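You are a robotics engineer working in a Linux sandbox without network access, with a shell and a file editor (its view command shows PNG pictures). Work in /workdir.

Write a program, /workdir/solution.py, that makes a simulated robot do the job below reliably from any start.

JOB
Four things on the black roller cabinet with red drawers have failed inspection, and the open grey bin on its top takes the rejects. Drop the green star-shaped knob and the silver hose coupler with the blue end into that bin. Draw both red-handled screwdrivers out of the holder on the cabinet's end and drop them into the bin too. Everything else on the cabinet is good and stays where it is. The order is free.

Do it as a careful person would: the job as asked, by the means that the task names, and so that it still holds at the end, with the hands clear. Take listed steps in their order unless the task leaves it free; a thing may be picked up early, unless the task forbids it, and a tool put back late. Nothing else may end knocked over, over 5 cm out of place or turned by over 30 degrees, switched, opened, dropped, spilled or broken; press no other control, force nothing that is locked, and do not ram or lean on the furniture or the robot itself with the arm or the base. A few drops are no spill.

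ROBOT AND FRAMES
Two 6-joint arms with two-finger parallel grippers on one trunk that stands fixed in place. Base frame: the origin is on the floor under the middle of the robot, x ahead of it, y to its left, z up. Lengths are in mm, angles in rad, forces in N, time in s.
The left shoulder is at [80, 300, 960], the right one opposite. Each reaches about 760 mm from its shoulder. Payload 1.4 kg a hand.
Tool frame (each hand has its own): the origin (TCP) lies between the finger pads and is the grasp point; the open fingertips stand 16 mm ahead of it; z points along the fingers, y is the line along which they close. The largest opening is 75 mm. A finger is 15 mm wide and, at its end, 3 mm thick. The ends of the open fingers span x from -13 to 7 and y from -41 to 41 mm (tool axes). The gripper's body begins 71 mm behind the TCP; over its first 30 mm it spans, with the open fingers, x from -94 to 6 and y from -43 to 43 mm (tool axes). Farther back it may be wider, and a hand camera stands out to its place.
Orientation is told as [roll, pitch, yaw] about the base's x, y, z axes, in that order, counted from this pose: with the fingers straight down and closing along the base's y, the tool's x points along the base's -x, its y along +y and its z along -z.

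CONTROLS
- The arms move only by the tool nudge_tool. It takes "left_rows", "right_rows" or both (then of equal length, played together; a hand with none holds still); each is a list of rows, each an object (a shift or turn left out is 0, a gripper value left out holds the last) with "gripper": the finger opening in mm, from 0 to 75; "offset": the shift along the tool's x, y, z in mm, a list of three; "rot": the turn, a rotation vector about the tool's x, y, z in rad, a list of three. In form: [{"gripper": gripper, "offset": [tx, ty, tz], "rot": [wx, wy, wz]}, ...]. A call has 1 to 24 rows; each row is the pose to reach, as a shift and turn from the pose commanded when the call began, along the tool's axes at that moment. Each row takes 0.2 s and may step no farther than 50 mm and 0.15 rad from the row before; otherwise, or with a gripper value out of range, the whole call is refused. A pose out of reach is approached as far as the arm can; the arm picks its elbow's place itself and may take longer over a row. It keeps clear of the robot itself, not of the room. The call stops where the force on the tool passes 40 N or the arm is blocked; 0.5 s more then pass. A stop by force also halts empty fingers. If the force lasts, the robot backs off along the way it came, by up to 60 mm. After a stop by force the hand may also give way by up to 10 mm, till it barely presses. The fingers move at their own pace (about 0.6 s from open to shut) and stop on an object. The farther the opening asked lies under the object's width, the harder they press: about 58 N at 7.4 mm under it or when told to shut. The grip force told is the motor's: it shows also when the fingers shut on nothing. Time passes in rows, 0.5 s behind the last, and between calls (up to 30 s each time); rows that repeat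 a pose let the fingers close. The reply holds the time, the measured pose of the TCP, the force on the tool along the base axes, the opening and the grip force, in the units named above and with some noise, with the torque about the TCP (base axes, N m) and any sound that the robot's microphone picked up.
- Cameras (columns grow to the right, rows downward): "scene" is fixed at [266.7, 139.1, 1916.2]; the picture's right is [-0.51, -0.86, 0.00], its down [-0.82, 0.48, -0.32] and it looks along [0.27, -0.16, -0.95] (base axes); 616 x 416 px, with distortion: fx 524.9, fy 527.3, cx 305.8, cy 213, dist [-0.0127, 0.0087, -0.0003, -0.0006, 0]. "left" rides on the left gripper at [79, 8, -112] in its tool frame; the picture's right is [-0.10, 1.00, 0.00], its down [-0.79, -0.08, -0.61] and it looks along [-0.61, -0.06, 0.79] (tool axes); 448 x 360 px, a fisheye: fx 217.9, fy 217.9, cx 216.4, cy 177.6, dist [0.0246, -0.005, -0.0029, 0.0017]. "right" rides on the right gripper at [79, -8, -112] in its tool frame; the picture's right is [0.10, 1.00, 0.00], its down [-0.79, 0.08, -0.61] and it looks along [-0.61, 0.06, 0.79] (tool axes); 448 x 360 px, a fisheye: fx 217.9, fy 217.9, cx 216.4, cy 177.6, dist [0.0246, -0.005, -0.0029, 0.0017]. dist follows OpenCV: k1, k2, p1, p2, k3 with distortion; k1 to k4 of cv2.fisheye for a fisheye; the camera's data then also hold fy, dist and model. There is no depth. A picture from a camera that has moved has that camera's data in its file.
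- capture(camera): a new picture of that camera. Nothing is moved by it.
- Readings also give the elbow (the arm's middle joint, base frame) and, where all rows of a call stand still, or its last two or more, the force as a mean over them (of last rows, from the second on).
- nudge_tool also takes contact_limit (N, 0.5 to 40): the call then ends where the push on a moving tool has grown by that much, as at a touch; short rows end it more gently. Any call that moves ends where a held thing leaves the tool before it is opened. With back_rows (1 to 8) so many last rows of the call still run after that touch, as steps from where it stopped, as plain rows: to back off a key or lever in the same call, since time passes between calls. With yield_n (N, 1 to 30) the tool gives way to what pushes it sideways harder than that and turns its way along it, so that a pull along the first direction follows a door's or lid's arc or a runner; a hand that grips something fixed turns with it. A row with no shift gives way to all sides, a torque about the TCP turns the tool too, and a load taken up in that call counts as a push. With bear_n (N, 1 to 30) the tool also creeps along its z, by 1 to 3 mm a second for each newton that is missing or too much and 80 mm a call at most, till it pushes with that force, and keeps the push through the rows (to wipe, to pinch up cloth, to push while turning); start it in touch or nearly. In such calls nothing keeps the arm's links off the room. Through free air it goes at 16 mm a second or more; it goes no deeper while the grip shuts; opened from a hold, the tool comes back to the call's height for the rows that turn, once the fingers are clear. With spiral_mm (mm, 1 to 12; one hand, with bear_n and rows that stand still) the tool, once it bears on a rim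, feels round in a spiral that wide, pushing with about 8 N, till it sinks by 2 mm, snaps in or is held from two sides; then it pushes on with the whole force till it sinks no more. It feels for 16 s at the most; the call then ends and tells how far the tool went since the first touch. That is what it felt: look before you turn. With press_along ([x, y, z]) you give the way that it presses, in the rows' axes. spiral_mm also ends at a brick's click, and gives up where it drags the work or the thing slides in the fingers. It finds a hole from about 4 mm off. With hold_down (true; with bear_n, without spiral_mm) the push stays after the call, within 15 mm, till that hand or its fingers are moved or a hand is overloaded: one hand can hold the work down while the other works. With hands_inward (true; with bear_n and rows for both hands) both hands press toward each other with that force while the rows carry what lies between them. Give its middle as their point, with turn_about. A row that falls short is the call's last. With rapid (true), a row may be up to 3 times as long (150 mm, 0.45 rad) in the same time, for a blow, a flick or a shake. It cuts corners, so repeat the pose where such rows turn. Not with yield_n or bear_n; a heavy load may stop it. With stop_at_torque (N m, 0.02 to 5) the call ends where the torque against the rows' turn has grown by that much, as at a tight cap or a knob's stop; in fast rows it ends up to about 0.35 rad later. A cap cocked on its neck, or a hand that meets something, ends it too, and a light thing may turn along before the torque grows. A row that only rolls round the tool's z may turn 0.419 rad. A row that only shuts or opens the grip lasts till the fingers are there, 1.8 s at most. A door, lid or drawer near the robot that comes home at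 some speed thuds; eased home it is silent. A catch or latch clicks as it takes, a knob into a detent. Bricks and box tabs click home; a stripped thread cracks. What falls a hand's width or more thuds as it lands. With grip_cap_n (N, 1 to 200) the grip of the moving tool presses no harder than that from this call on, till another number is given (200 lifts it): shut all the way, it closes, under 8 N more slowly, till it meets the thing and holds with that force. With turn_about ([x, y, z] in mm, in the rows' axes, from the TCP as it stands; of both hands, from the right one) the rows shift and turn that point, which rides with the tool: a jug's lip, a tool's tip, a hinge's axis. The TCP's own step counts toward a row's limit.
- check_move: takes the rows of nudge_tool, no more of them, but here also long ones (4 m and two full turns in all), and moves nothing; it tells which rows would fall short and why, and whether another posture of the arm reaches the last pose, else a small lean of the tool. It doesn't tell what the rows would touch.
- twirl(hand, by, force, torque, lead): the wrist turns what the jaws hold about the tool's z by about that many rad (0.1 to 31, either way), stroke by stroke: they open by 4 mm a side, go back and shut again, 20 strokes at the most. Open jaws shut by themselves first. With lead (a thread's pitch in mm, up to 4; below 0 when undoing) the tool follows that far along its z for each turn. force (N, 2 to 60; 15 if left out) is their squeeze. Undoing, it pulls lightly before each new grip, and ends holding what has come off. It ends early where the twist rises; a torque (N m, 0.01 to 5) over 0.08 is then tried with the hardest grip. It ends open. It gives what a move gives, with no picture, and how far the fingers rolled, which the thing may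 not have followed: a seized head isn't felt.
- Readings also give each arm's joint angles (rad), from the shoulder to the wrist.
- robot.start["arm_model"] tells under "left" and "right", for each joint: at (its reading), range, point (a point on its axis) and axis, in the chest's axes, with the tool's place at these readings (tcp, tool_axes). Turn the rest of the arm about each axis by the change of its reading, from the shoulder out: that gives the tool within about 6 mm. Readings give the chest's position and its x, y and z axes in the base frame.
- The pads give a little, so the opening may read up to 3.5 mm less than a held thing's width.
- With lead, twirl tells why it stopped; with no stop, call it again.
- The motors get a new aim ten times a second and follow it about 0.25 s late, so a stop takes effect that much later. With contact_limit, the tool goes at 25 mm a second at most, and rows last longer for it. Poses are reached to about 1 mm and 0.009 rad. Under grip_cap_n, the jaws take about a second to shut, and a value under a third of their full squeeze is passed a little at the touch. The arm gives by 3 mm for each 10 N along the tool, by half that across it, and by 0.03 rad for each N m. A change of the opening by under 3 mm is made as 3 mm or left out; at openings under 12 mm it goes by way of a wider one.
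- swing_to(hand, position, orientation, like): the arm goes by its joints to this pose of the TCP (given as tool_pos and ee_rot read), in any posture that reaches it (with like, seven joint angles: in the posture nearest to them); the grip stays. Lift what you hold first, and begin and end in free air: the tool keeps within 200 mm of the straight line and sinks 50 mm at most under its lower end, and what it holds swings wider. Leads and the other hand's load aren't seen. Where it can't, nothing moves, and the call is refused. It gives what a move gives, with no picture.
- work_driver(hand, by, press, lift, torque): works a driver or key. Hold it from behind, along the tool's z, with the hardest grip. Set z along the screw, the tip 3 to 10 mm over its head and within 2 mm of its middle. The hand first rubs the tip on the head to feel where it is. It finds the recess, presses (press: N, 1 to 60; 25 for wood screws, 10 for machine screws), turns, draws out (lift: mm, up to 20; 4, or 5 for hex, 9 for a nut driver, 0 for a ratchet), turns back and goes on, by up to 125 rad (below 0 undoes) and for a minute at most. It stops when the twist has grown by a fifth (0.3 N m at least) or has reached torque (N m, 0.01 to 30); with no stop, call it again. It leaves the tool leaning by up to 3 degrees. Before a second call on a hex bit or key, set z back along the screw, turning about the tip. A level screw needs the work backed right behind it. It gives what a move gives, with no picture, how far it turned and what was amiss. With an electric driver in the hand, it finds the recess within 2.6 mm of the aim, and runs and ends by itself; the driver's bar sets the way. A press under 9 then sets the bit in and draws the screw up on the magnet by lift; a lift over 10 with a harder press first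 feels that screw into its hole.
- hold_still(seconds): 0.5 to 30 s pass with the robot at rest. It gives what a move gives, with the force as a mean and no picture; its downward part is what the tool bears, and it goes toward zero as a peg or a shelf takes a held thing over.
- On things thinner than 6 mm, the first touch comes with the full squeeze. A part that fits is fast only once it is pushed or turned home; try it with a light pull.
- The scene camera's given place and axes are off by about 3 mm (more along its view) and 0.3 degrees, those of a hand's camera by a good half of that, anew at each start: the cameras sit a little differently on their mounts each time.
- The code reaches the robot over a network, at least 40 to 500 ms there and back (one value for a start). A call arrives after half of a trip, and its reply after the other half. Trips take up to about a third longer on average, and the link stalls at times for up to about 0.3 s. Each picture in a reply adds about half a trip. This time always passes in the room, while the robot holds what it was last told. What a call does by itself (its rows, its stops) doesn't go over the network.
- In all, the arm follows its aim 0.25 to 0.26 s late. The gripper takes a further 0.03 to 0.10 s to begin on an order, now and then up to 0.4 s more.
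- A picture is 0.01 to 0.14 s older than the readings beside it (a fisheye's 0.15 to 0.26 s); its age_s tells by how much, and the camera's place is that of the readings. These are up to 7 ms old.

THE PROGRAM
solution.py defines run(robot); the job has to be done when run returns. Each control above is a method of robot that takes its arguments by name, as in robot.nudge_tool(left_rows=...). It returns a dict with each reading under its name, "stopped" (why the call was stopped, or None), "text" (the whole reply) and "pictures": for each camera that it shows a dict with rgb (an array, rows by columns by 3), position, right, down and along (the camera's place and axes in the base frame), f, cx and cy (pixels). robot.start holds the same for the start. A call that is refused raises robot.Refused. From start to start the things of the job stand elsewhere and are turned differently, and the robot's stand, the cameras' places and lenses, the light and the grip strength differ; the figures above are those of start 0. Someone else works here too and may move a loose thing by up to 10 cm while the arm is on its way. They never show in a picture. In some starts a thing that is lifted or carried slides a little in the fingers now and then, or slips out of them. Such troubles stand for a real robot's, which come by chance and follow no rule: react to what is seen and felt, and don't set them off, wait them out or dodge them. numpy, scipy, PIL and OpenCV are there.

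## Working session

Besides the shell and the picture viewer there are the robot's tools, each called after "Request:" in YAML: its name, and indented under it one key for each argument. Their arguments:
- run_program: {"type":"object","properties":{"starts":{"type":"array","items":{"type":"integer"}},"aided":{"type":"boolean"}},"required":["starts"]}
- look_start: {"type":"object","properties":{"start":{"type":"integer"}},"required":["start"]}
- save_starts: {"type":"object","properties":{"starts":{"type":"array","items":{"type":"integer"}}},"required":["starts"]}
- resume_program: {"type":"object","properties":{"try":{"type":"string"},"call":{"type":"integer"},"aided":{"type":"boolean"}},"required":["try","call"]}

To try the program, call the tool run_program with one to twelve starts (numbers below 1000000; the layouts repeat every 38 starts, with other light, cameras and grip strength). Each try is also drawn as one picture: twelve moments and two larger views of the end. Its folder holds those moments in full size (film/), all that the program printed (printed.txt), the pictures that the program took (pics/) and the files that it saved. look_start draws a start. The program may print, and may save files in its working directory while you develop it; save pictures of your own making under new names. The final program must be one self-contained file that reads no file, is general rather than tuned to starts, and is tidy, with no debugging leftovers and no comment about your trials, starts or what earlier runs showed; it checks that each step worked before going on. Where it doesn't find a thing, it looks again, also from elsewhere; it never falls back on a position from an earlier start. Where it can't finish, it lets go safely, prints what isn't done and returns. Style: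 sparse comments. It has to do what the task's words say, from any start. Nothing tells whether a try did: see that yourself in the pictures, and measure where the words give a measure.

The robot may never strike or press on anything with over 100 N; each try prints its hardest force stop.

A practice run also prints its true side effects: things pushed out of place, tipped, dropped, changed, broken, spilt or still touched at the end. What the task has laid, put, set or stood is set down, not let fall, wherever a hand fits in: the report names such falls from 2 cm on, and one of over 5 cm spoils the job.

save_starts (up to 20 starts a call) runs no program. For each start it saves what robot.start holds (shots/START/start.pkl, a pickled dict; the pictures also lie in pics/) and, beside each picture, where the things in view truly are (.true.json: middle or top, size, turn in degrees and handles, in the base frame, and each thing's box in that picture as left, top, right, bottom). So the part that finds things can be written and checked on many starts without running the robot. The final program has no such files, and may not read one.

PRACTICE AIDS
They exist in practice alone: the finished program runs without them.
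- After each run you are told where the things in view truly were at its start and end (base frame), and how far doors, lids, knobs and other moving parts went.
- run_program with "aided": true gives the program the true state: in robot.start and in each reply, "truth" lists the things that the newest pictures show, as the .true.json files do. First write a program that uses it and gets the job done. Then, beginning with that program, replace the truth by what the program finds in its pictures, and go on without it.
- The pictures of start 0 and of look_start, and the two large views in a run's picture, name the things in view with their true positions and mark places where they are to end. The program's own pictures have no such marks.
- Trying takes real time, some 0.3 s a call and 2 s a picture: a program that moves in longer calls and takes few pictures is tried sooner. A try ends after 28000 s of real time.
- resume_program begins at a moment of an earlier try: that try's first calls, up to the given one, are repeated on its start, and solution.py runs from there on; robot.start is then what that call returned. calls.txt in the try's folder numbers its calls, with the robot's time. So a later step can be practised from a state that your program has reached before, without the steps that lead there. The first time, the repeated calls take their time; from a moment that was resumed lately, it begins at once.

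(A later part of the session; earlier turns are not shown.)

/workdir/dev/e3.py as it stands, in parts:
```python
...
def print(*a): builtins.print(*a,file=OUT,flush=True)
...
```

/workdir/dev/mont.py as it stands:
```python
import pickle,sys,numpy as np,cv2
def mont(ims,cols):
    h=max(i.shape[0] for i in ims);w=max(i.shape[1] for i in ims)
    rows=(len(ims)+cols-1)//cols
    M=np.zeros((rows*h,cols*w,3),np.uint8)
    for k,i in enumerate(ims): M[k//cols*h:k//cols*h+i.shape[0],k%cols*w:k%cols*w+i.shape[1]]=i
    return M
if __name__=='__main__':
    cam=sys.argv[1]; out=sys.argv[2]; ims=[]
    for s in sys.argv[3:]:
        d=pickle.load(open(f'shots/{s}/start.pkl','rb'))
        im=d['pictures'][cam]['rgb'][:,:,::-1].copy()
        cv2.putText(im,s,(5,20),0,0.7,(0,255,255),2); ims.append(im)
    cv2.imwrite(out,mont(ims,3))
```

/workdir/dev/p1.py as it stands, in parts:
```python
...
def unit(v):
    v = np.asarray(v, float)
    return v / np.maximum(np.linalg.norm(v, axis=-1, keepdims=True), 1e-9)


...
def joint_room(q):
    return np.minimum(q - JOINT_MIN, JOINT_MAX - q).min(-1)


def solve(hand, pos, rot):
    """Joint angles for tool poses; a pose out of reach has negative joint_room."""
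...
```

```bash
cd /workdir/dev; python3 - <<'E'
import pickle
exec(open('p1.py').read())
np.set_printoptions(linewidth=200,suppress=True)
M=pickle.load(open('../runs/006_start5/moves.pkl','rb'))
for h,a0,m0,poses,m,j,F,ok,o,aim in M[:75]:
    if h!='left': continue
    q=np.array([solve(h,*p) for p in [a0]+list(poses)]);qm=solve(h,*m)
    st=np.zeros(6)
    for d in np.diff(q,axis=0): st=np.clip(st+d/0.01,-1,1)
    print(len(poses),(poses[-1][0]-m[0]).round(0),(Rotation.from_matrix(poses[-1][1]@m[1].T).as_rotvec()*1e3).round(0),((q[-1]-qm)*1e3).round(0),st.round(0).astype(int),round(qm[2],2),'RESET' if aim[0] is not poses[-1][0] else '')
for s,n in ((5,'star knob'),):
  L=pickle.load(open(f'../runs/006_start{s}/log.pkl','rb'));last=None
  for k,c,p,r in L:
    tr=r['truth'];tr=tr['things'] if isinstance(tr,dict) else tr
    x=[x['centre'] for x in tr if x['name']==n]
    if 95<k<112: print(k,c,r['clock'],r['left_tool_pos'],x)
E
```

```text
6 [ 0. -0.  6.] [  0. -18.   0.] [ -0. -16.  -6.   4.   0.  -0.] [ 0 -1 -1  1  0  0] 1.31 
12 [-0. -0.  1.] [  4. -12.   0.] [  1. -10.   7.  -9.   3.  -2.] [ 1 -1  1 -1 -1  0] 1.74 
16 [ 0. -4.  1.] [-7.  4. -2.] [-7.  6. -6. -0.  5. -8.] [-1  1 -1  1  1 -1] 1.19 
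16 [0. 1. 0.] [ 9. -3.  4.] [ -3.  -4.   6. -10.  -9.   0.] [ 1 -1  1 -1 -1  1] 1.74 
13 [ 2. -1. -1.] [ 6. -5. -1.] [-3.  8. -2. -6. -8. -0.] [-1  1  0 -1 -1 -1] 1.5 
5 [-0.  0. -2.] [ 4.  6. -1.] [ 0.  3.  3. -1.  1.  3.] [ 1  0  1 -1  1  1] 1.56 
5 [ 0.  1. -3.] [-2. 13. -3.] [ 5.  4.  0.  0. 11.  7.] [ 1  0  1 -1  1  1] 1.62 
6 [-0.  1. -4.] [-3. 12. -1.] [ 5.  5.  3. -1. 10.  3.] [ 1  1  1 -1  1  1] 1.64 
4 [-1.  1. -4.] [-4. 13.  3.] [ 5.  6. -0.  9.  9. -5.] [0 0 0 0 0 0] 1.64 
7 [ 4. -1. 15.] [-13. -26.   4.] [  2.  -7. -43.  23.  -1.  -2.] [ 0 -1 -1  1  0 -1] 1.55 RESET
9 [ 2.  0. -4.] [14. -0.  4.] [ -2.   2.  19. -17. -14.   2.] [ 0  1 -1  1 -1  0] 0.82 
16 [ 2. -4. -6.] [ 2.  4. -7.] [ -2.  -3.  33. -27.   6.   1.] [-1  1  1  0  1  1] 0.64 
16 [ -0.  -5. -10.] [  5.   1. -12.] [ -6.  -7.  52. -41.   2.   7.] [-1  1  0  1  1  1] 0.69 
7 [-2. -3.  2.] [-14. -17.  -9.] [ -5. -17.  35. -41.   2.   4.] [-1 -1  1 -1  0  1] 1.09 
5 [-1. -2.  5.] [-20. -25.  -1.] [ -5. -20.  35. -46.  -4.  -2.] [ 0 -1  1 -1  0  0] 1.23 
4 [ 2. -4. 11.] [-32. -50.  -1.] [ -6. -24.  38. -73.  -9.   3.] [0 0 0 0 0 0] 1.23 
9 [ -3.   2. -17.] [-12. -25.   1.] [  -4. -189.  442. -279.   -8.    3.] [ 0  1 -1  1 -1  0] 0.36 RESET
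14 [-6.  1.  0.] [-16.  -1.   1.] [  7. -23.  24.  -4.  15.  -7.] [ 1 -1  1  1  1 -1] 1.18 
14 [-2.  2. -2.] [-6. -2.  9.] [18. -5. 12. -6. 12.  1.] [ 1 -1  1 -1 -1 -1] 1.74 
14 [-4. -1. -5.] [-1.  1.  4.] [-10.   1.  13.   2. -12. -17.] [-1  1  1 -1 -1 -1] 2.19 
5 [-2. -1. -6.] [-5.  7. -3.] [ -3.   2.  13.   1.   3. -14.] [ 1  1  0 -1  1  1] 2.19 
6 [-0. -0. -0.] [-10.  -0.  -3.] [  2.  -3.   0.   8.   8. -11.] [ 1  1 -1 -1  1  1] 2.17 
6 [ 1. -1. -1.] [-10.  -9.  -9.] [  3.   1.   7. -20.  13.  -1.] [ 1  1 -1 -1  1  1] 2.13 
1 [-0. -1. -3.] [ -5.  -1. -10.] [  1.   1.  14. -19.  12.   1.] [ 0  0  1 -1  1  1] 2.13 
1 [-2.  0. -6.] [-2. 13. -4.] [ -0.   2.  12.   5.   6. -10.] [0 0 1 0 0 0] 2.14 
1 [-3.  0. -5.] [-3. 13. -1.] [ -1.  -2.  10.  12.   3. -12.] [ 0  0  0  1 -1 -1] 2.14 
4 [-3.  0. -4.] [-4. 11. -2.] [ -1.  -2.  10.  11.   4. -12.] [0 0 0 0 0 0] 2.14 
7 [-0.  0. 15.] [-17. -46.  12.] [ -3. -27.   1. -19. -15.  -5.] [ 0 -1 -1  1  0  0] 2.06 
9 [-5.  2. 14.] [-18. -40.   8.] [ -3. -31.   2.  -9. -10.  -7.] [ 0 -1 -1  1 -1  1] 1.66 RESET
14 [ 4. -5. -9.] [  3.  10. -19.] [  3.  11.  14. -15.  23.   1.] [-1  1 -1  1  1  1] 1.1 
14 [  3.  -3. -14.] [ -3.  10. -15.] [  6.   6.  45. -42.  22.   5.] [ 1  1 -1  1  1  1] 0.77 RESET
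8 [-5.  2.  5.] [-4. -8. -4.] [ -2. -29.  34. -13.   1.   3.] [ 1 -1  1 -1  1  0] 1.16 
7 [-5.  1. 11.] [-12. -21.  -1.] [ -4. -38.  37. -23.  -4.  -0.] [ 0 -1  1 -1  0  0] 1.31 
4 [-2.  0. 16.] [-20. -38.  -3.] [ -3. -40.  33. -34.  -3.   5.] [0 0 0 0 0 0] 1.32 RESET
10 [ -1.   2. -24.] [10. 14.  4.] [   0.  -60.  194. -117.   -3.   -2.] [ 0  1 -1  1  0  0] 0.62 RESET
14 [-6.  2.  1.] [-2.  6.  9.] [  2. -19.  12.  11.  -3.  -7.] [ 1 -1  1  1 -1 -1] 1.28 
14 [-4.  2.  1.] [ 0. -3.  8.] [16. -9.  2.  5.  7.  5.] [ 1 -1  1 -1 -1 -1] 1.75 
18 [-4. -2. -1.] [-2.  5. -4.] [-8. -4.  9. -4.  4. -4.] [-1  1 -1 -1  0 -1] 1.1 
5 [-5. -2. -4.] [ 6. 14. -2.] [-9.  3.  9.  3.  4. -9.] [-1  1  1 -1  0  0] 1.18 
6 [-5. -2. -4.] [ 3. 14. -0.] [-7.  3. 11. -2.  6. -9.] [ 0  1  1 -1  0  0] 1.23 
6 [-5. -1. -4.] [ 0. 14.  1.] [-4. -1. 17. -6.  8. -8.] [ 0  1  1 -1  0  0] 1.25 
4 [-4.  1. -2.] [ 3. 11. -2.] [-4. -3. 13.  1.  5. -3.] [0 0 0 0 0 0] 1.26 
5 [-3. -1.  9.] [-10.  -7.  -4.] [ -5. -21.   1.   8.   2.  -1.] [ 0 -1 -1  1  0  1] 1.22 
6 [-4.  1.  6.] [-7. -4. -5.] [ -4. -19.   7.   5.   2.  -0.] [ 0  0 -1  1  0  0] 0.95 
9 [-0.  4. -0.] [6. 1. 1.] [  4. -10.  16.  -1.  -1.   6.] [ 1  1 -1 -1 -1  1] 0.71 
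6 [-1.  3. -6.] [10.  9. -0.] [ 2. -7. 29. -9. -1.  4.] [ 1  1  1 -1  0  1] 0.84 
7 [-1.  2. -2.] [2. 5. 0.] [ 2. -5. 12. -2.  3.  1.] [ 0  1  1 -1  0  0] 0.9 
4 [-2.  2. -0.] [2. 4. 1.] [  2. -13.  21.  -4.   1.  -0.] [0 0 0 0 0 0] 0.89 
8 [-5.  2. 12.] [-8. -5.  4.] [ -1. -21.  -9.  21.  -1.  -6.] [ 0 -1 -1  1  0 -1] 0.76 
19 [-2.  2.  2.] [-3. -2.  5.] [16. -0. -9.  9. 10.  5.] [ 1 -1  1 -1 -1 -1] 1.76 
16 [-3. -1.  2.] [ -3.   0. -10.] [-6. -8.  4.  3.  5.  3.] [-1  1  0 -1  1  1] 1.61 
5 [-6.  1. -5.] [-4.  8. -3.] [ -2. -14.  35. -17.   8.  -3.] [-1  1  1 -1  0  0] 1.6 
6 [-5.  1. -5.] [ 0. 18.  0.] [-1. -4. 20. -2.  8. -6.] [ 0  1  1 -1  0 -1] 1.65 
6 [-2.  0.  1.] [-5. -1.  5.] [ -1. -10.  12.  -5.   0.  -7.] [ 0  1 -1 -1  0  0] 1.65 
2 [-2.  1.  3.] [-6. -6.  0.] [  0. -18.  14.  -4.   1.  -1.] [ 0 -1 -1  0 -1  0] 1.64 
96 scene 172.8 [298.4, 442.0, 1127.2] [[380.0, -9.0, 910.0]]
98 left 178.2 [368.2, 6.2, 984.3] [[380.0, -9.0, 910.0]]
102 left 184.7 [377.4, -7.9, 920.4] [[430.0, 38.0, 910.0]]
104 left 188.1 [377.0, -9.0, 918.4] [[430.0, 38.0, 910.0]]
107 left 192.7 [372.4, -3.1, 997.5] [[430.0, 38.0, 910.0]]
108 scene 192.7 [372.4, -3.1, 997.5] [[430.0, 38.0, 910.0]]
110 left 196.8 [535.3, -17.2, 1052.7] [[430.0, 38.0, 910.0]]
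111 right 196.8 [535.3, -17.2, 1052.7] [[430.0, 38.0, 910.0]]
```

```bash
cd /workdir/dev; python3 - <<'E'
import pickle
exec(open('p1.py').read())
np.set_printoptions(linewidth=200,suppress=True,precision=2)
G={}
for s in [4,5,9,16,21,27]:
  for h,a0,m0,poses,m,j,F,ok,o,aim in pickle.load(open(f'../runs/006_start{s}/moves.pkl','rb')):
    if not ok: continue
    L=np.linalg.norm(poses[-1][0]-a0[0]);e0=m0[0]-a0[0];e1=m[0]-poses[-1][0]
    r0=Rotation.from_matrix(m0[1]@a0[1].T).as_rotvec()*1e3;r1=Rotation.from_matrix(m[1]@poses[-1][1].T).as_rotvec()*1e3
    q=solve(h,*poses[-1])
    if joint_room(q)<0: continue
    d=unit(poses[-1][0]-a0[0])
    k='zero' if L<.01 else 'tiny' if L<9 else ('slow' if o else 'short') if L<45 else 'mid' if L<170 else 'long'
    G.setdefault(k,[]).append((e0,e1,r0,r1,d,np.cross(r0/1e3,poses[-1][0]-a0[0])))
for k,v in G.items():
    e0,e1,r0,r1,d,cr=map(np.array,zip(*v))
    c=np.linalg.lstsq(np.c_[e0.ravel(),d.ravel(),cr.ravel()],e1.ravel(),rcond=None)[0]
    print(k,len(v),'rms e1',np.sqrt((e1**2).mean(0)),'rms e1-e0',np.sqrt(((e1-e0)**2).mean(0)),'coef e0,dir,cross',c,'| rot',r1.std(0),(r1-r0).std(0),round((r0*r1).sum()/(r0*r0).sum(),2))
E
```

```text
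mid 98 rms e1 [2.85 2.97 9.34] rms e1-e0 [2.62 2.43 9.02] coef e0,dir,cross [0.63 0.81 0.33] | rot [13.6 20.3  6.2] [ 9.3  15.26  4.4 ] 0.85
long 121 rms e1 [2.58 2.37 4.64] rms e1-e0 [2.38 3.1  5.35] coef e0,dir,cross [ 0.44 -2.45  0.4 ] | rot [10.   14.03  7.07] [12.1  11.14  8.5 ] 0.53
short 56 rms e1 [ 3.41  2.23 10.45] rms e1-e0 [ 2.76  2.45 11.56] coef e0,dir,cross [-0.05 -7.76  0.82] | rot [14.35 19.    5.05] [14.72 19.77  4.8 ] 0.36
slow 78 rms e1 [2.86 2.31 6.14] rms e1-e0 [1.29 0.97 2.67] coef e0,dir,cross [ 0.93 -0.13  0.04] | rot [10.59 17.33  5.23] [4.96 7.   3.78] 0.92
zero 53 rms e1 [2.89 2.46 6.36] rms e1-e0 [1.95 1.34 2.96] coef e0,dir,cross [0.91 0.   0.  ] | rot [10.54 18.95  4.84] [ 6.79 11.07  3.15] 0.85
tiny 43 rms e1 [3.   1.97 4.66] rms e1-e0 [1.32 0.85 2.16] coef e0,dir,cross [ 0.89 -1.68  1.15] | rot [ 8.89 13.27  4.67] [3.11 6.15 3.41] 1.07
```

```bash
cd /workdir/dev; cat > show.py <<'E'
import pickle,cv2,sys
from mont import mont
L=pickle.load(open(f'../runs/{sys.argv[1]}/log.pkl','rb'))
if len(sys.argv)==2: print([(k,c[0]) for k,c,p,r in L]);sys.exit()
ims=[]
for k,c,p,r in L:
    if str(k) in sys.argv[2:]:
        im=p['rgb'][:,:,::-1].copy()
        if c=='scene': im=cv2.resize(im,(448,302),interpolation=cv2.INTER_AREA)
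        cv2.putText(im,f'{k} {c}',(5,20),0,.6,(0,255,255),2);ims.append(im)
cv2.imwrite('../view/a.png',mont(ims,4))
E
python3 show.py 006_start5; python3 show.py 006_start5 7 10 13 20 23 26 27 31 98 102 72 77
```

```text
[(5, 's'), (7, 'l'), (10, 'r'), (13, 'l'), (17, 'l'), (19, 'l'), (22, 'l'), (23, 's'), (26, 'l'), (27, 'r'), (28, 's'), (31, 'l'), (32, 's'), (34, 'l'), (38, 's'), (40, 'l'), (47, 'l'), (49, 'l'), (52, 'l'), (53, 's'), (56, 'l'), (57, 'r'), (58, 's'), (61, 'l'), (62, 's'), (64, 'l'), (68, 's'), (70, 'r'), (77, 'r'), (79, 'r'), (82, 'r'), (83, 's'), (85, 'r'), (86, 'l'), (87, 's'), (90, 'r'), (91, 's'), (93, 'r'), (96, 's'), (98, 'l'), (102, 'l'), (104, 'l'), (107, 'l'), (108, 's'), (110, 'l'), (111, 'r'), (112, 's'), (115, 'l'), (116, 's'), (118, 'l'), (121, 's'), (123, 'l'), (130, 'l'), (132, 'l'), (135, 'l'), (136, 's'), (138, 'l'), (139, 'r'), (140, 's'), (143, 'l'), (144, 's'), (146, 'l'), (149, 's')]
```

View /workdir/view/a.png

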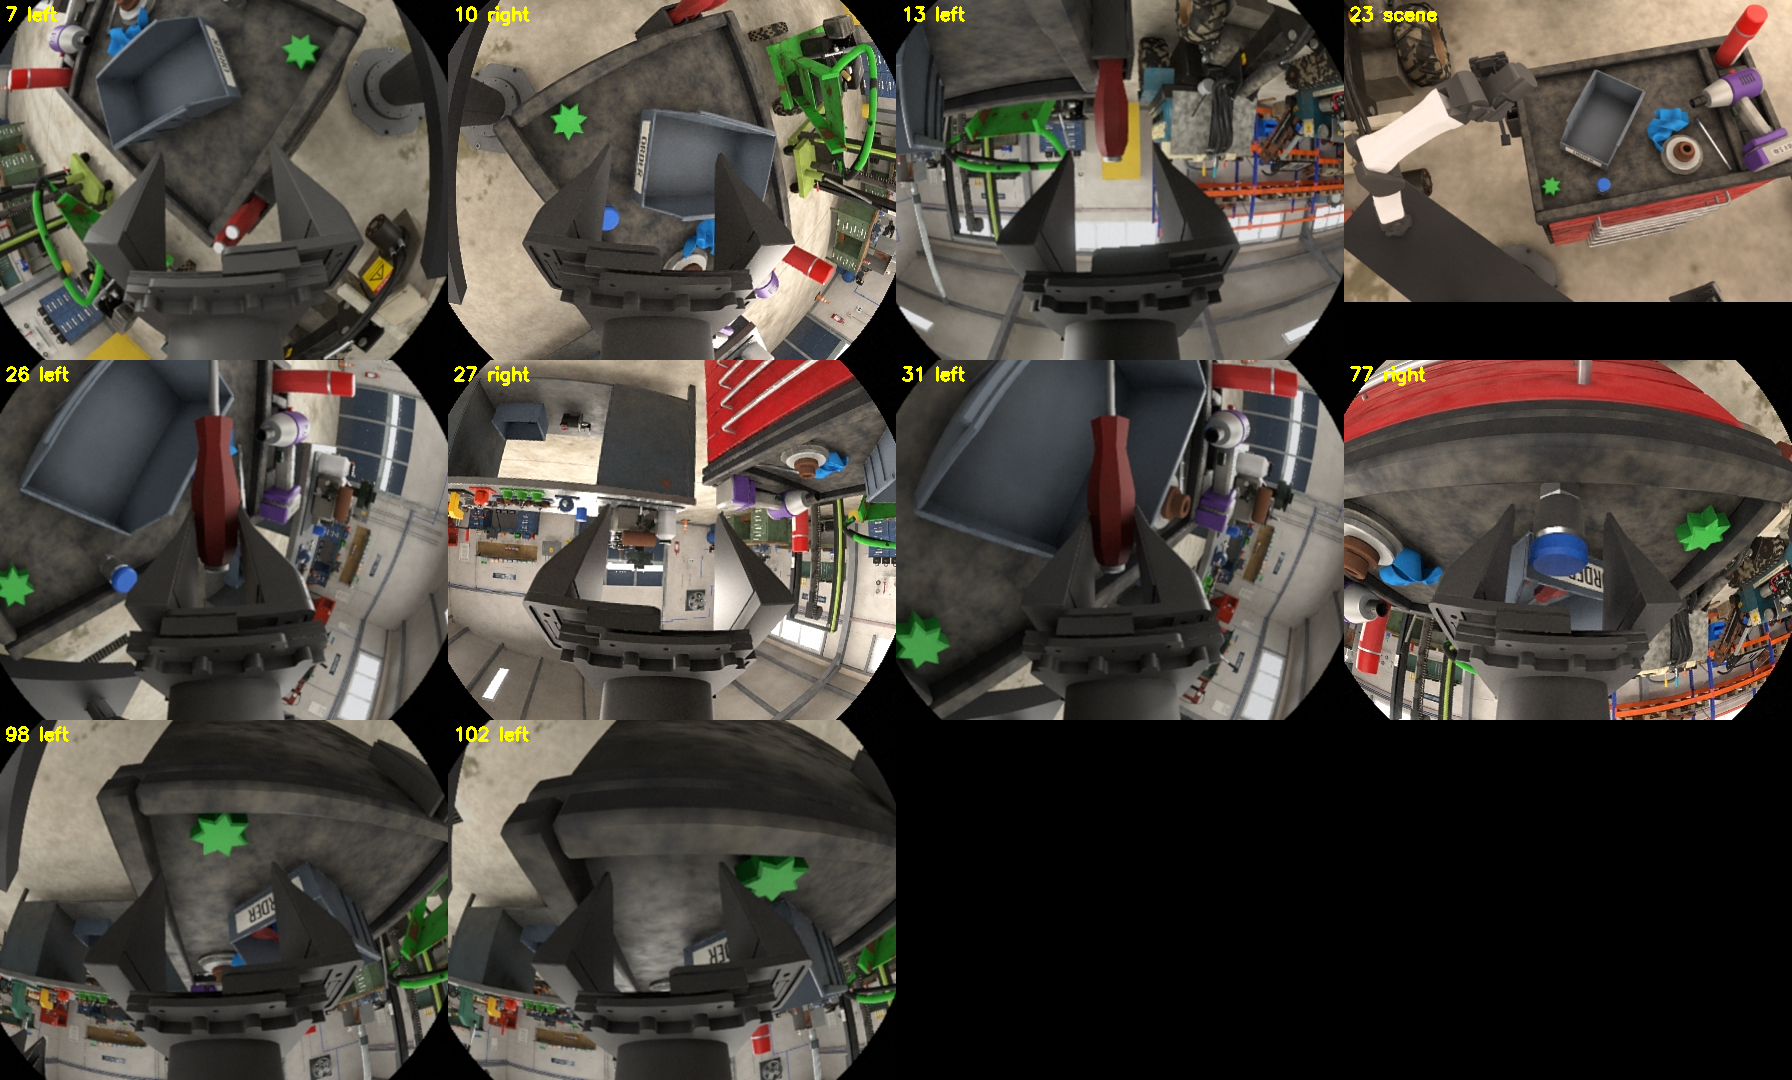

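```bash
cd /workdir/dev && wc -l *.py && cat p1.py
```

```text
   22 e1.py
   41 e2.py
   81 e3.py
   18 fr.py
   97 lib0.py
   14 mont.py
  286 p1.py
  224 p2.py
   76 p4.py
   18 rect.py
   32 rect2.py
   18 rect3.py
   11 show.py
   22 t_plan.py
    9 tr.py
  969 total
"""Drop the star knob, the hose coupler and both screwdrivers into the grey bin.

Lengths are in mm, angles in rad, places in the robot's base frame.
"""
from dataclasses import dataclass, field, replace

import cv2
import numpy as np
from scipy.spatial.transform import Rotation

# ---------------------------------------------------------------- geometry

UP = np.array([0.0, 0.0, 1.0])


def turn(axis, angle):
    """Rotation matrices about coordinate axis 0, 1 or 2."""
    angle = np.asarray(angle, float)
    i, j = (axis + 1) % 3, (axis + 2) % 3
    m = np.zeros(angle.shape + (3, 3))
    m[..., axis, axis] = 1
    m[..., i, i] = m[..., j, j] = np.cos(angle)
    m[..., j, i] = np.sin(angle)
    m[..., i, j] = -m[..., j, i]
    return m


def unit(v):
    v = np.asarray(v, float)
    return v / np.maximum(np.linalg.norm(v, axis=-1, keepdims=True), 1e-9)


def apply(rot, v):
    return np.einsum("...ij,...j->...i", rot, v)


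def inverse(rot):
    return np.swapaxes(rot, -1, -2)


def angle_between(a, b):
    return np.arccos(np.clip((np.sum(a * b, (-1, -2)) - 1) / 2, -1, 1))


def frame_along(z):
    """Frames whose z axis is the given direction."""
    z = unit(z)
    return turn(2, np.arctan2(z[..., 1], z[..., 0])) @ turn(1, np.arccos(np.clip(z[..., 2], -1, 1)))


def grid(*axes):
    return [g.ravel() for g in np.meshgrid(*axes, indexing="ij")]


# ---------------------------------------------------------------- the robot

HANDS = ("left", "right")
BASE = {"left": np.array([60.0, 300.0, 960.0]), "right": np.array([60.0, -300.0, 960.0])}
SHOULDER, UPPER_ARM, FOREARM, FOREARM_BEND, WRIST = 20.0, 264.0, 252.2, 0.2404, 74.1
WRIST_TO_TCP = np.array([44.0, 0.0, 166.2])
JOINT_MIN = np.array([-2.0, -1.2, 0.45, -1.536, -1.42, -2.059])
JOINT_MAX = np.array([2.0, 2.0, 2.9, 1.536, 1.42, 2.059])
FINGERS_DOWN = np.diag([-1.0, 1.0, -1.0])
CAMERA = np.array([79.0, 0.0, -112.0])
FULL_OPEN = 75.0
# Rows of z, lowest x and thickness of a finger; its straight edge lies at x = 6.
FINGER = np.array([[16, -8, 3], [8, -15, 6], [0, -22, 9], [-12, -34, 13], [-25, -48, 18],
                   [-38, -66, 23], [-50, -96, 29], [-68, -96, 29]], float)


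def other(hand):
    return HANDS[hand == "left"]


def forward(hand, q):
    """TCP, tool axes and the arm's (shoulder, elbow, wrist, tool root, wrist motor side)."""
    swing = turn(2, q[..., 0])

    def link(angle):
        return apply(swing, np.stack([np.sin(angle), 0 * angle, np.cos(angle)], -1))

    pitch = q[..., 1] + q[..., 2] + q[..., 3]
    shoulder = BASE[hand] + SHOULDER * swing[..., 0]
    elbow = shoulder + UPPER_ARM * link(q[..., 1])
    wrist = elbow + FOREARM * link(q[..., 1] + q[..., 2] - FOREARM_BEND)
    root = wrist + WRIST * link(pitch)
    rot = swing @ turn(1, pitch) @ turn(0, q[..., 4]) @ turn(2, q[..., 5])
    return root + rot @ WRIST_TO_TCP, rot, (shoulder, elbow, wrist, root, link(pitch - np.pi / 2))


def joint_room(q):
    return np.minimum(q - JOINT_MIN, JOINT_MAX - q).min(-1)


def solve(hand, pos, rot):
    """Joint angles for tool poses; a pose out of reach has negative joint_room."""
    root = pos - rot @ WRIST_TO_TCP - BASE[hand]
    swing = np.arctan2(root[..., 1], root[..., 0])
    m = turn(2, -swing) @ rot
    pitch = (np.arctan2(m[..., 0, 2], m[..., 2, 2]) + 1) % (2 * np.pi) - 1
    out = np.hypot(root[..., 0], root[..., 1]) - SHOULDER - WRIST * np.sin(pitch)
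    up = root[..., 2] - WRIST * np.cos(pitch)
    bend = np.arccos(np.clip((out ** 2 + up ** 2 - UPPER_ARM ** 2 - FOREARM ** 2)
                             / (2 * UPPER_ARM * FOREARM), -1, 1))
    lean = np.arctan2(out, up) - np.arctan2(FOREARM * np.sin(bend), UPPER_ARM + FOREARM * np.cos(bend))
    elbow = bend + FOREARM_BEND
    return np.stack([swing, lean, elbow, pitch - lean - elbow, -np.arcsin(np.clip(m[..., 1, 2], -1, 1)),
                     np.arctan2(m[..., 1, 0], m[..., 1, 1])], -1)


def hand_balls(opening, fine=True):
    """Balls (x, y, z, radius) in the tool frame that outline the hand."""
    balls = []
    for side in (-1, 1):
        for z, low, thick in FINGER if fine else FINGER[[0, 2, 4, 6]]:
            count = int((6 - low) / (12 if fine else 30)) + 2
            for k, x in enumerate(np.linspace(low, 6, count)):
                if fine:
                    balls.append((x, side * (opening / 2 + thick), z, 0))
                    if k in (0, count - 1) or z > -30:
                        balls.append((x, side * opening / 2, z, 0))
                else:
                    balls.append((x, side * (opening + thick) / 2, z, thick / 2))
    step = 5 if fine else 3
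    for x, y in zip(*grid(np.linspace(-84, -4, step), np.linspace(-36, 36, step))):
        balls.append((x, y, -80, 15))
    balls += [(-44, 0, z, 36) for z in (-108, -140, -170)]
    balls += [(x, 0, -122, 14) for x in (5, 25, 45, 65)] + [(87, 0, -121, 28)]
    return np.array(balls, float)


def arm_balls(hand, q, balls):
    """Centres and radii, in the base frame, of the given tool-frame balls and of the arm's links."""
    pos, rot, (shoulder, elbow, wrist, root, motor) = forward(hand, q)
    links = [root + 60 * motor, wrist + 15 * motor, elbow, (shoulder + elbow) / 2]
    links += [wrist + f * (elbow - wrist) for f in (0.25, 0.5, 0.75)]
    centres = np.concatenate([balls[:, :3] @ inverse(rot) + pos[..., None, :], np.stack(links, -2)], -2)
    return centres, np.r_[balls[:, 3], 48, 52, 60, 50, 48, 52, 56]


# ---------------------------------------------------------------- the things

TRAY_Z, RIM_Z = 900.0, 930.0
# Cabinet frame: x from the middle of the holder's end along the top, y across it.
CABINET_LENGTH, CABINET_HALF, END_RIM, SIDE_RIM = 752.0, 237.0, 26.0, 33.0
POCKET_OUT, POCKET_STEP = 18.0, 35.0
# Bin frame: x across, y from the low front to the back.
BIN_X, BIN_Y, BIN_WALL, BIN_SLOPE_Y = 75.0, 115.0, 3.0, -68.0
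BIN_FLOOR, BIN_FRONT, BIN_TOP = TRAY_Z + 3, TRAY_Z + 50, TRAY_Z + 100
KNOB_POINTS, KNOB_TIP, KNOB_VALLEY, KNOB_HALF = 7, 28.0, 17.0, 10.0
# Rows of place along the axis and radius. A screwdriver's origin is its handle's thickest part.
HANDLE = np.array([[-75, 11], [-50, 11], [-15, 15], [0, 15.5], [15, 15], [29, 11]], float)
DRIVER_TIP, DRIVER_CAP, CAP_RADIUS = -185.0, 35.0, 8.5
COUPLER_HALF, COUPLER_RADIUS, COUPLER_BLUE = 32.0, 17.5, 18.0
WIDTH = {"knob": 52.0, "coupler": 34.0, "screwdriver": 31.0}


@dataclass(eq=False)
class Thing:
    kind: str
    pos: np.ndarray
    rot: np.ndarray

    @property
    def axis(self):
        return self.rot[:, 2]

    def at(self, points):
        return np.asarray(points, float) @ self.rot.T + self.pos

    def local(self, points):
        return (points - self.pos) @ self.rot

    def moved(self, pos, rot):
        """The same thing, given in a frame that has this pose."""
        return replace(self, pos=rot @ self.pos + pos, rot=rot @ self.rot)

    def seen_from(self, pos, rot):
        return self.moved(-rot.T @ pos, rot.T)

    def cylinders(self):
        """Rows of lower end, upper end and radius."""
        return {"knob": [(-KNOB_HALF, KNOB_HALF, KNOB_TIP)],
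                "coupler": [(-COUPLER_HALF, COUPLER_HALF, COUPLER_RADIUS)],
                "screwdriver": [(HANDLE[0, 0], DRIVER_CAP, 15.5), (DRIVER_TIP, HANDLE[0, 0], 4)]}[self.kind]

    def balls(self):
        if self.kind == "knob":
            a = np.arange(KNOB_POINTS) * 2 * np.pi / KNOB_POINTS
            rows = np.c_[19 * np.cos(a), 19 * np.sin(a), 0 * a, 0 * a + 11]
        elif self.kind == "coupler":
            rows = np.array([(0, 0, z, 19.0) for z in (-16, 0, 16)])
        else:
            rows = np.array([(0, 0, z, r) for z, r in ((24, 12), (8, 15.5), (-10, 15.5), (-30, 13.5), (-50, 12), (-66, 12))]
                            + [(0, 0, z, 4) for z in np.linspace(-86, DRIVER_TIP + 3, 9)])
        return np.c_[self.at(rows[:, :3]), rows[:, 3]]


def on_tray(kind, x, y, yaw):
    return Thing(kind, np.array([x, y, 0.0]), turn(2, yaw))


def box_distance(x, y, z, box):
    x0, x1, y0, y1, top = box
    dx, dy, dz = np.maximum(x0 - x, x - x1), np.maximum(y0 - y, y - y1), z - top
    inside = np.minimum(np.maximum(np.maximum(dx, dy), dz), 0)
    return np.sqrt(np.maximum(dx, 0) ** 2 + np.maximum(dy, 0) ** 2 + np.maximum(dz, 0) ** 2) + inside


@dataclass
class World:
    """What the hands have to keep clear of."""
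    cabinet: Thing = None
    bin: Thing = None
    holder_y: float = 0.0
    things: list = field(default_factory=list)
    clutter: list = field(default_factory=list)
    bin_level: float = BIN_FLOOR
    idle_arm: tuple = None
    floor_slack: float = 0.0

    def boxes(self):
        """Pairs of a frame and the boxes (x0, x1, y0, y1, top) that stand in it."""
        half, length = CABINET_HALF, CABINET_LENGTH
        yield on_tray("robot", 0, 0, 0), [(-200, 125, -430, 430, 900)]
        if self.cabinet:
            yield self.cabinet, [
                (0, length, -half, half, TRAY_Z - self.floor_slack), (0, END_RIM, -half, half, RIM_Z),
                (0, length, -half, SIDE_RIM - half, RIM_Z), (0, length, half - SIDE_RIM, half, RIM_Z),
                (0, length, -half - 50, half + 50, TRAY_Z - 50),
                (-40, 0, self.holder_y - 39, self.holder_y + 39, RIM_Z)] + self.clutter
        if self.bin:
            x, y, wall = BIN_X, BIN_Y, BIN_WALL
            yield self.bin, [
                (-x - 5, wall - x, 18 - y, y, BIN_TOP), (x - wall, x + 5, 18 - y, y, BIN_TOP),
                (-x, wall - x, -y, y, BIN_FRONT + 20), (x - wall, x, -y, y, BIN_FRONT + 20),
                (-x, x, y - wall, y, BIN_TOP), (-x, x, -y, wall - y, BIN_FRONT), (-x, x, -y, y, self.bin_level)]

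    def distance(self, points):
        shape = points.shape[:-1]
        points = np.ascontiguousarray(points.reshape(-1, 3).T, np.float32)

        def within(frame):
            return frame.rot.T.astype(np.float32) @ (points - frame.pos.astype(np.float32)[:, None])

        d = np.full(points.shape[1], 1000, np.float32)
        for frame, boxes in self.boxes():
            local = within(frame)
            for box in boxes:
                np.minimum(d, box_distance(*local, np.float32(box)), out=d)
        for thing in self.things:
            x, y, z = within(thing)
            off = np.sqrt(x * x + y * y)
            for low, high, radius in thing.cylinders():
                a, b = off - radius, np.maximum(low - z, z - high)
                gap = np.sqrt(np.maximum(a, 0) ** 2 + np.maximum(b, 0) ** 2) + np.minimum(np.maximum(a, b), 0)
                np.minimum(d, gap, out=d)
        if self.idle_arm:
            pos, rot, (shoulder, elbow, wrist, root, _) = forward(*self.idle_arm)
            for a, b, radius in ((shoulder - 80 * UP, shoulder, 75), (shoulder, elbow, 65), (elbow, wrist, 70),
                                 (root, pos + rot @ [-35, 0, -55], 95), (root, pos + rot @ CAMERA, 45)):
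                x, y, z = within(Thing("link", a, frame_along(b - a)))
                z = z - np.clip(z, 0, float(np.linalg.norm(b - a)))
                np.minimum(d, np.sqrt(x * x + y * y + z * z) - radius, out=d)
        return d.reshape(shape)

    def clearance(self, hand, q, balls):
        centres, radii = arm_balls(hand, q, balls)
        return (self.distance(centres) - radii).min(-1)

    def without(self, thing):
        return replace(self, things=[t for t in self.things if t is not thing])

    def in_holder(self, thing):
        x, y, _ = self.cabinet.local(thing.pos)
        return thing.kind == "screwdriver" and thing.axis[2] > 0.9 and x < 10 and abs(y - self.holder_y) < 50

    def off_tray(self, points):
        """How far points lie outside the tray, seen from above (negative inside)."""
        x, y, _ = np.moveaxis(self.cabinet.local(points), -1, 0)
        return np.maximum(np.maximum(END_RIM - x, x - CABINET_LENGTH), np.abs(y) - CABINET_HALF + SIDE_RIM)

    def off_bin(self, points):
        x, y, _ = np.moveaxis(self.bin.local(points), -1, 0)
        return np.maximum(np.abs(x) - BIN_X, np.abs(y) - BIN_Y) + BIN_WALL
```

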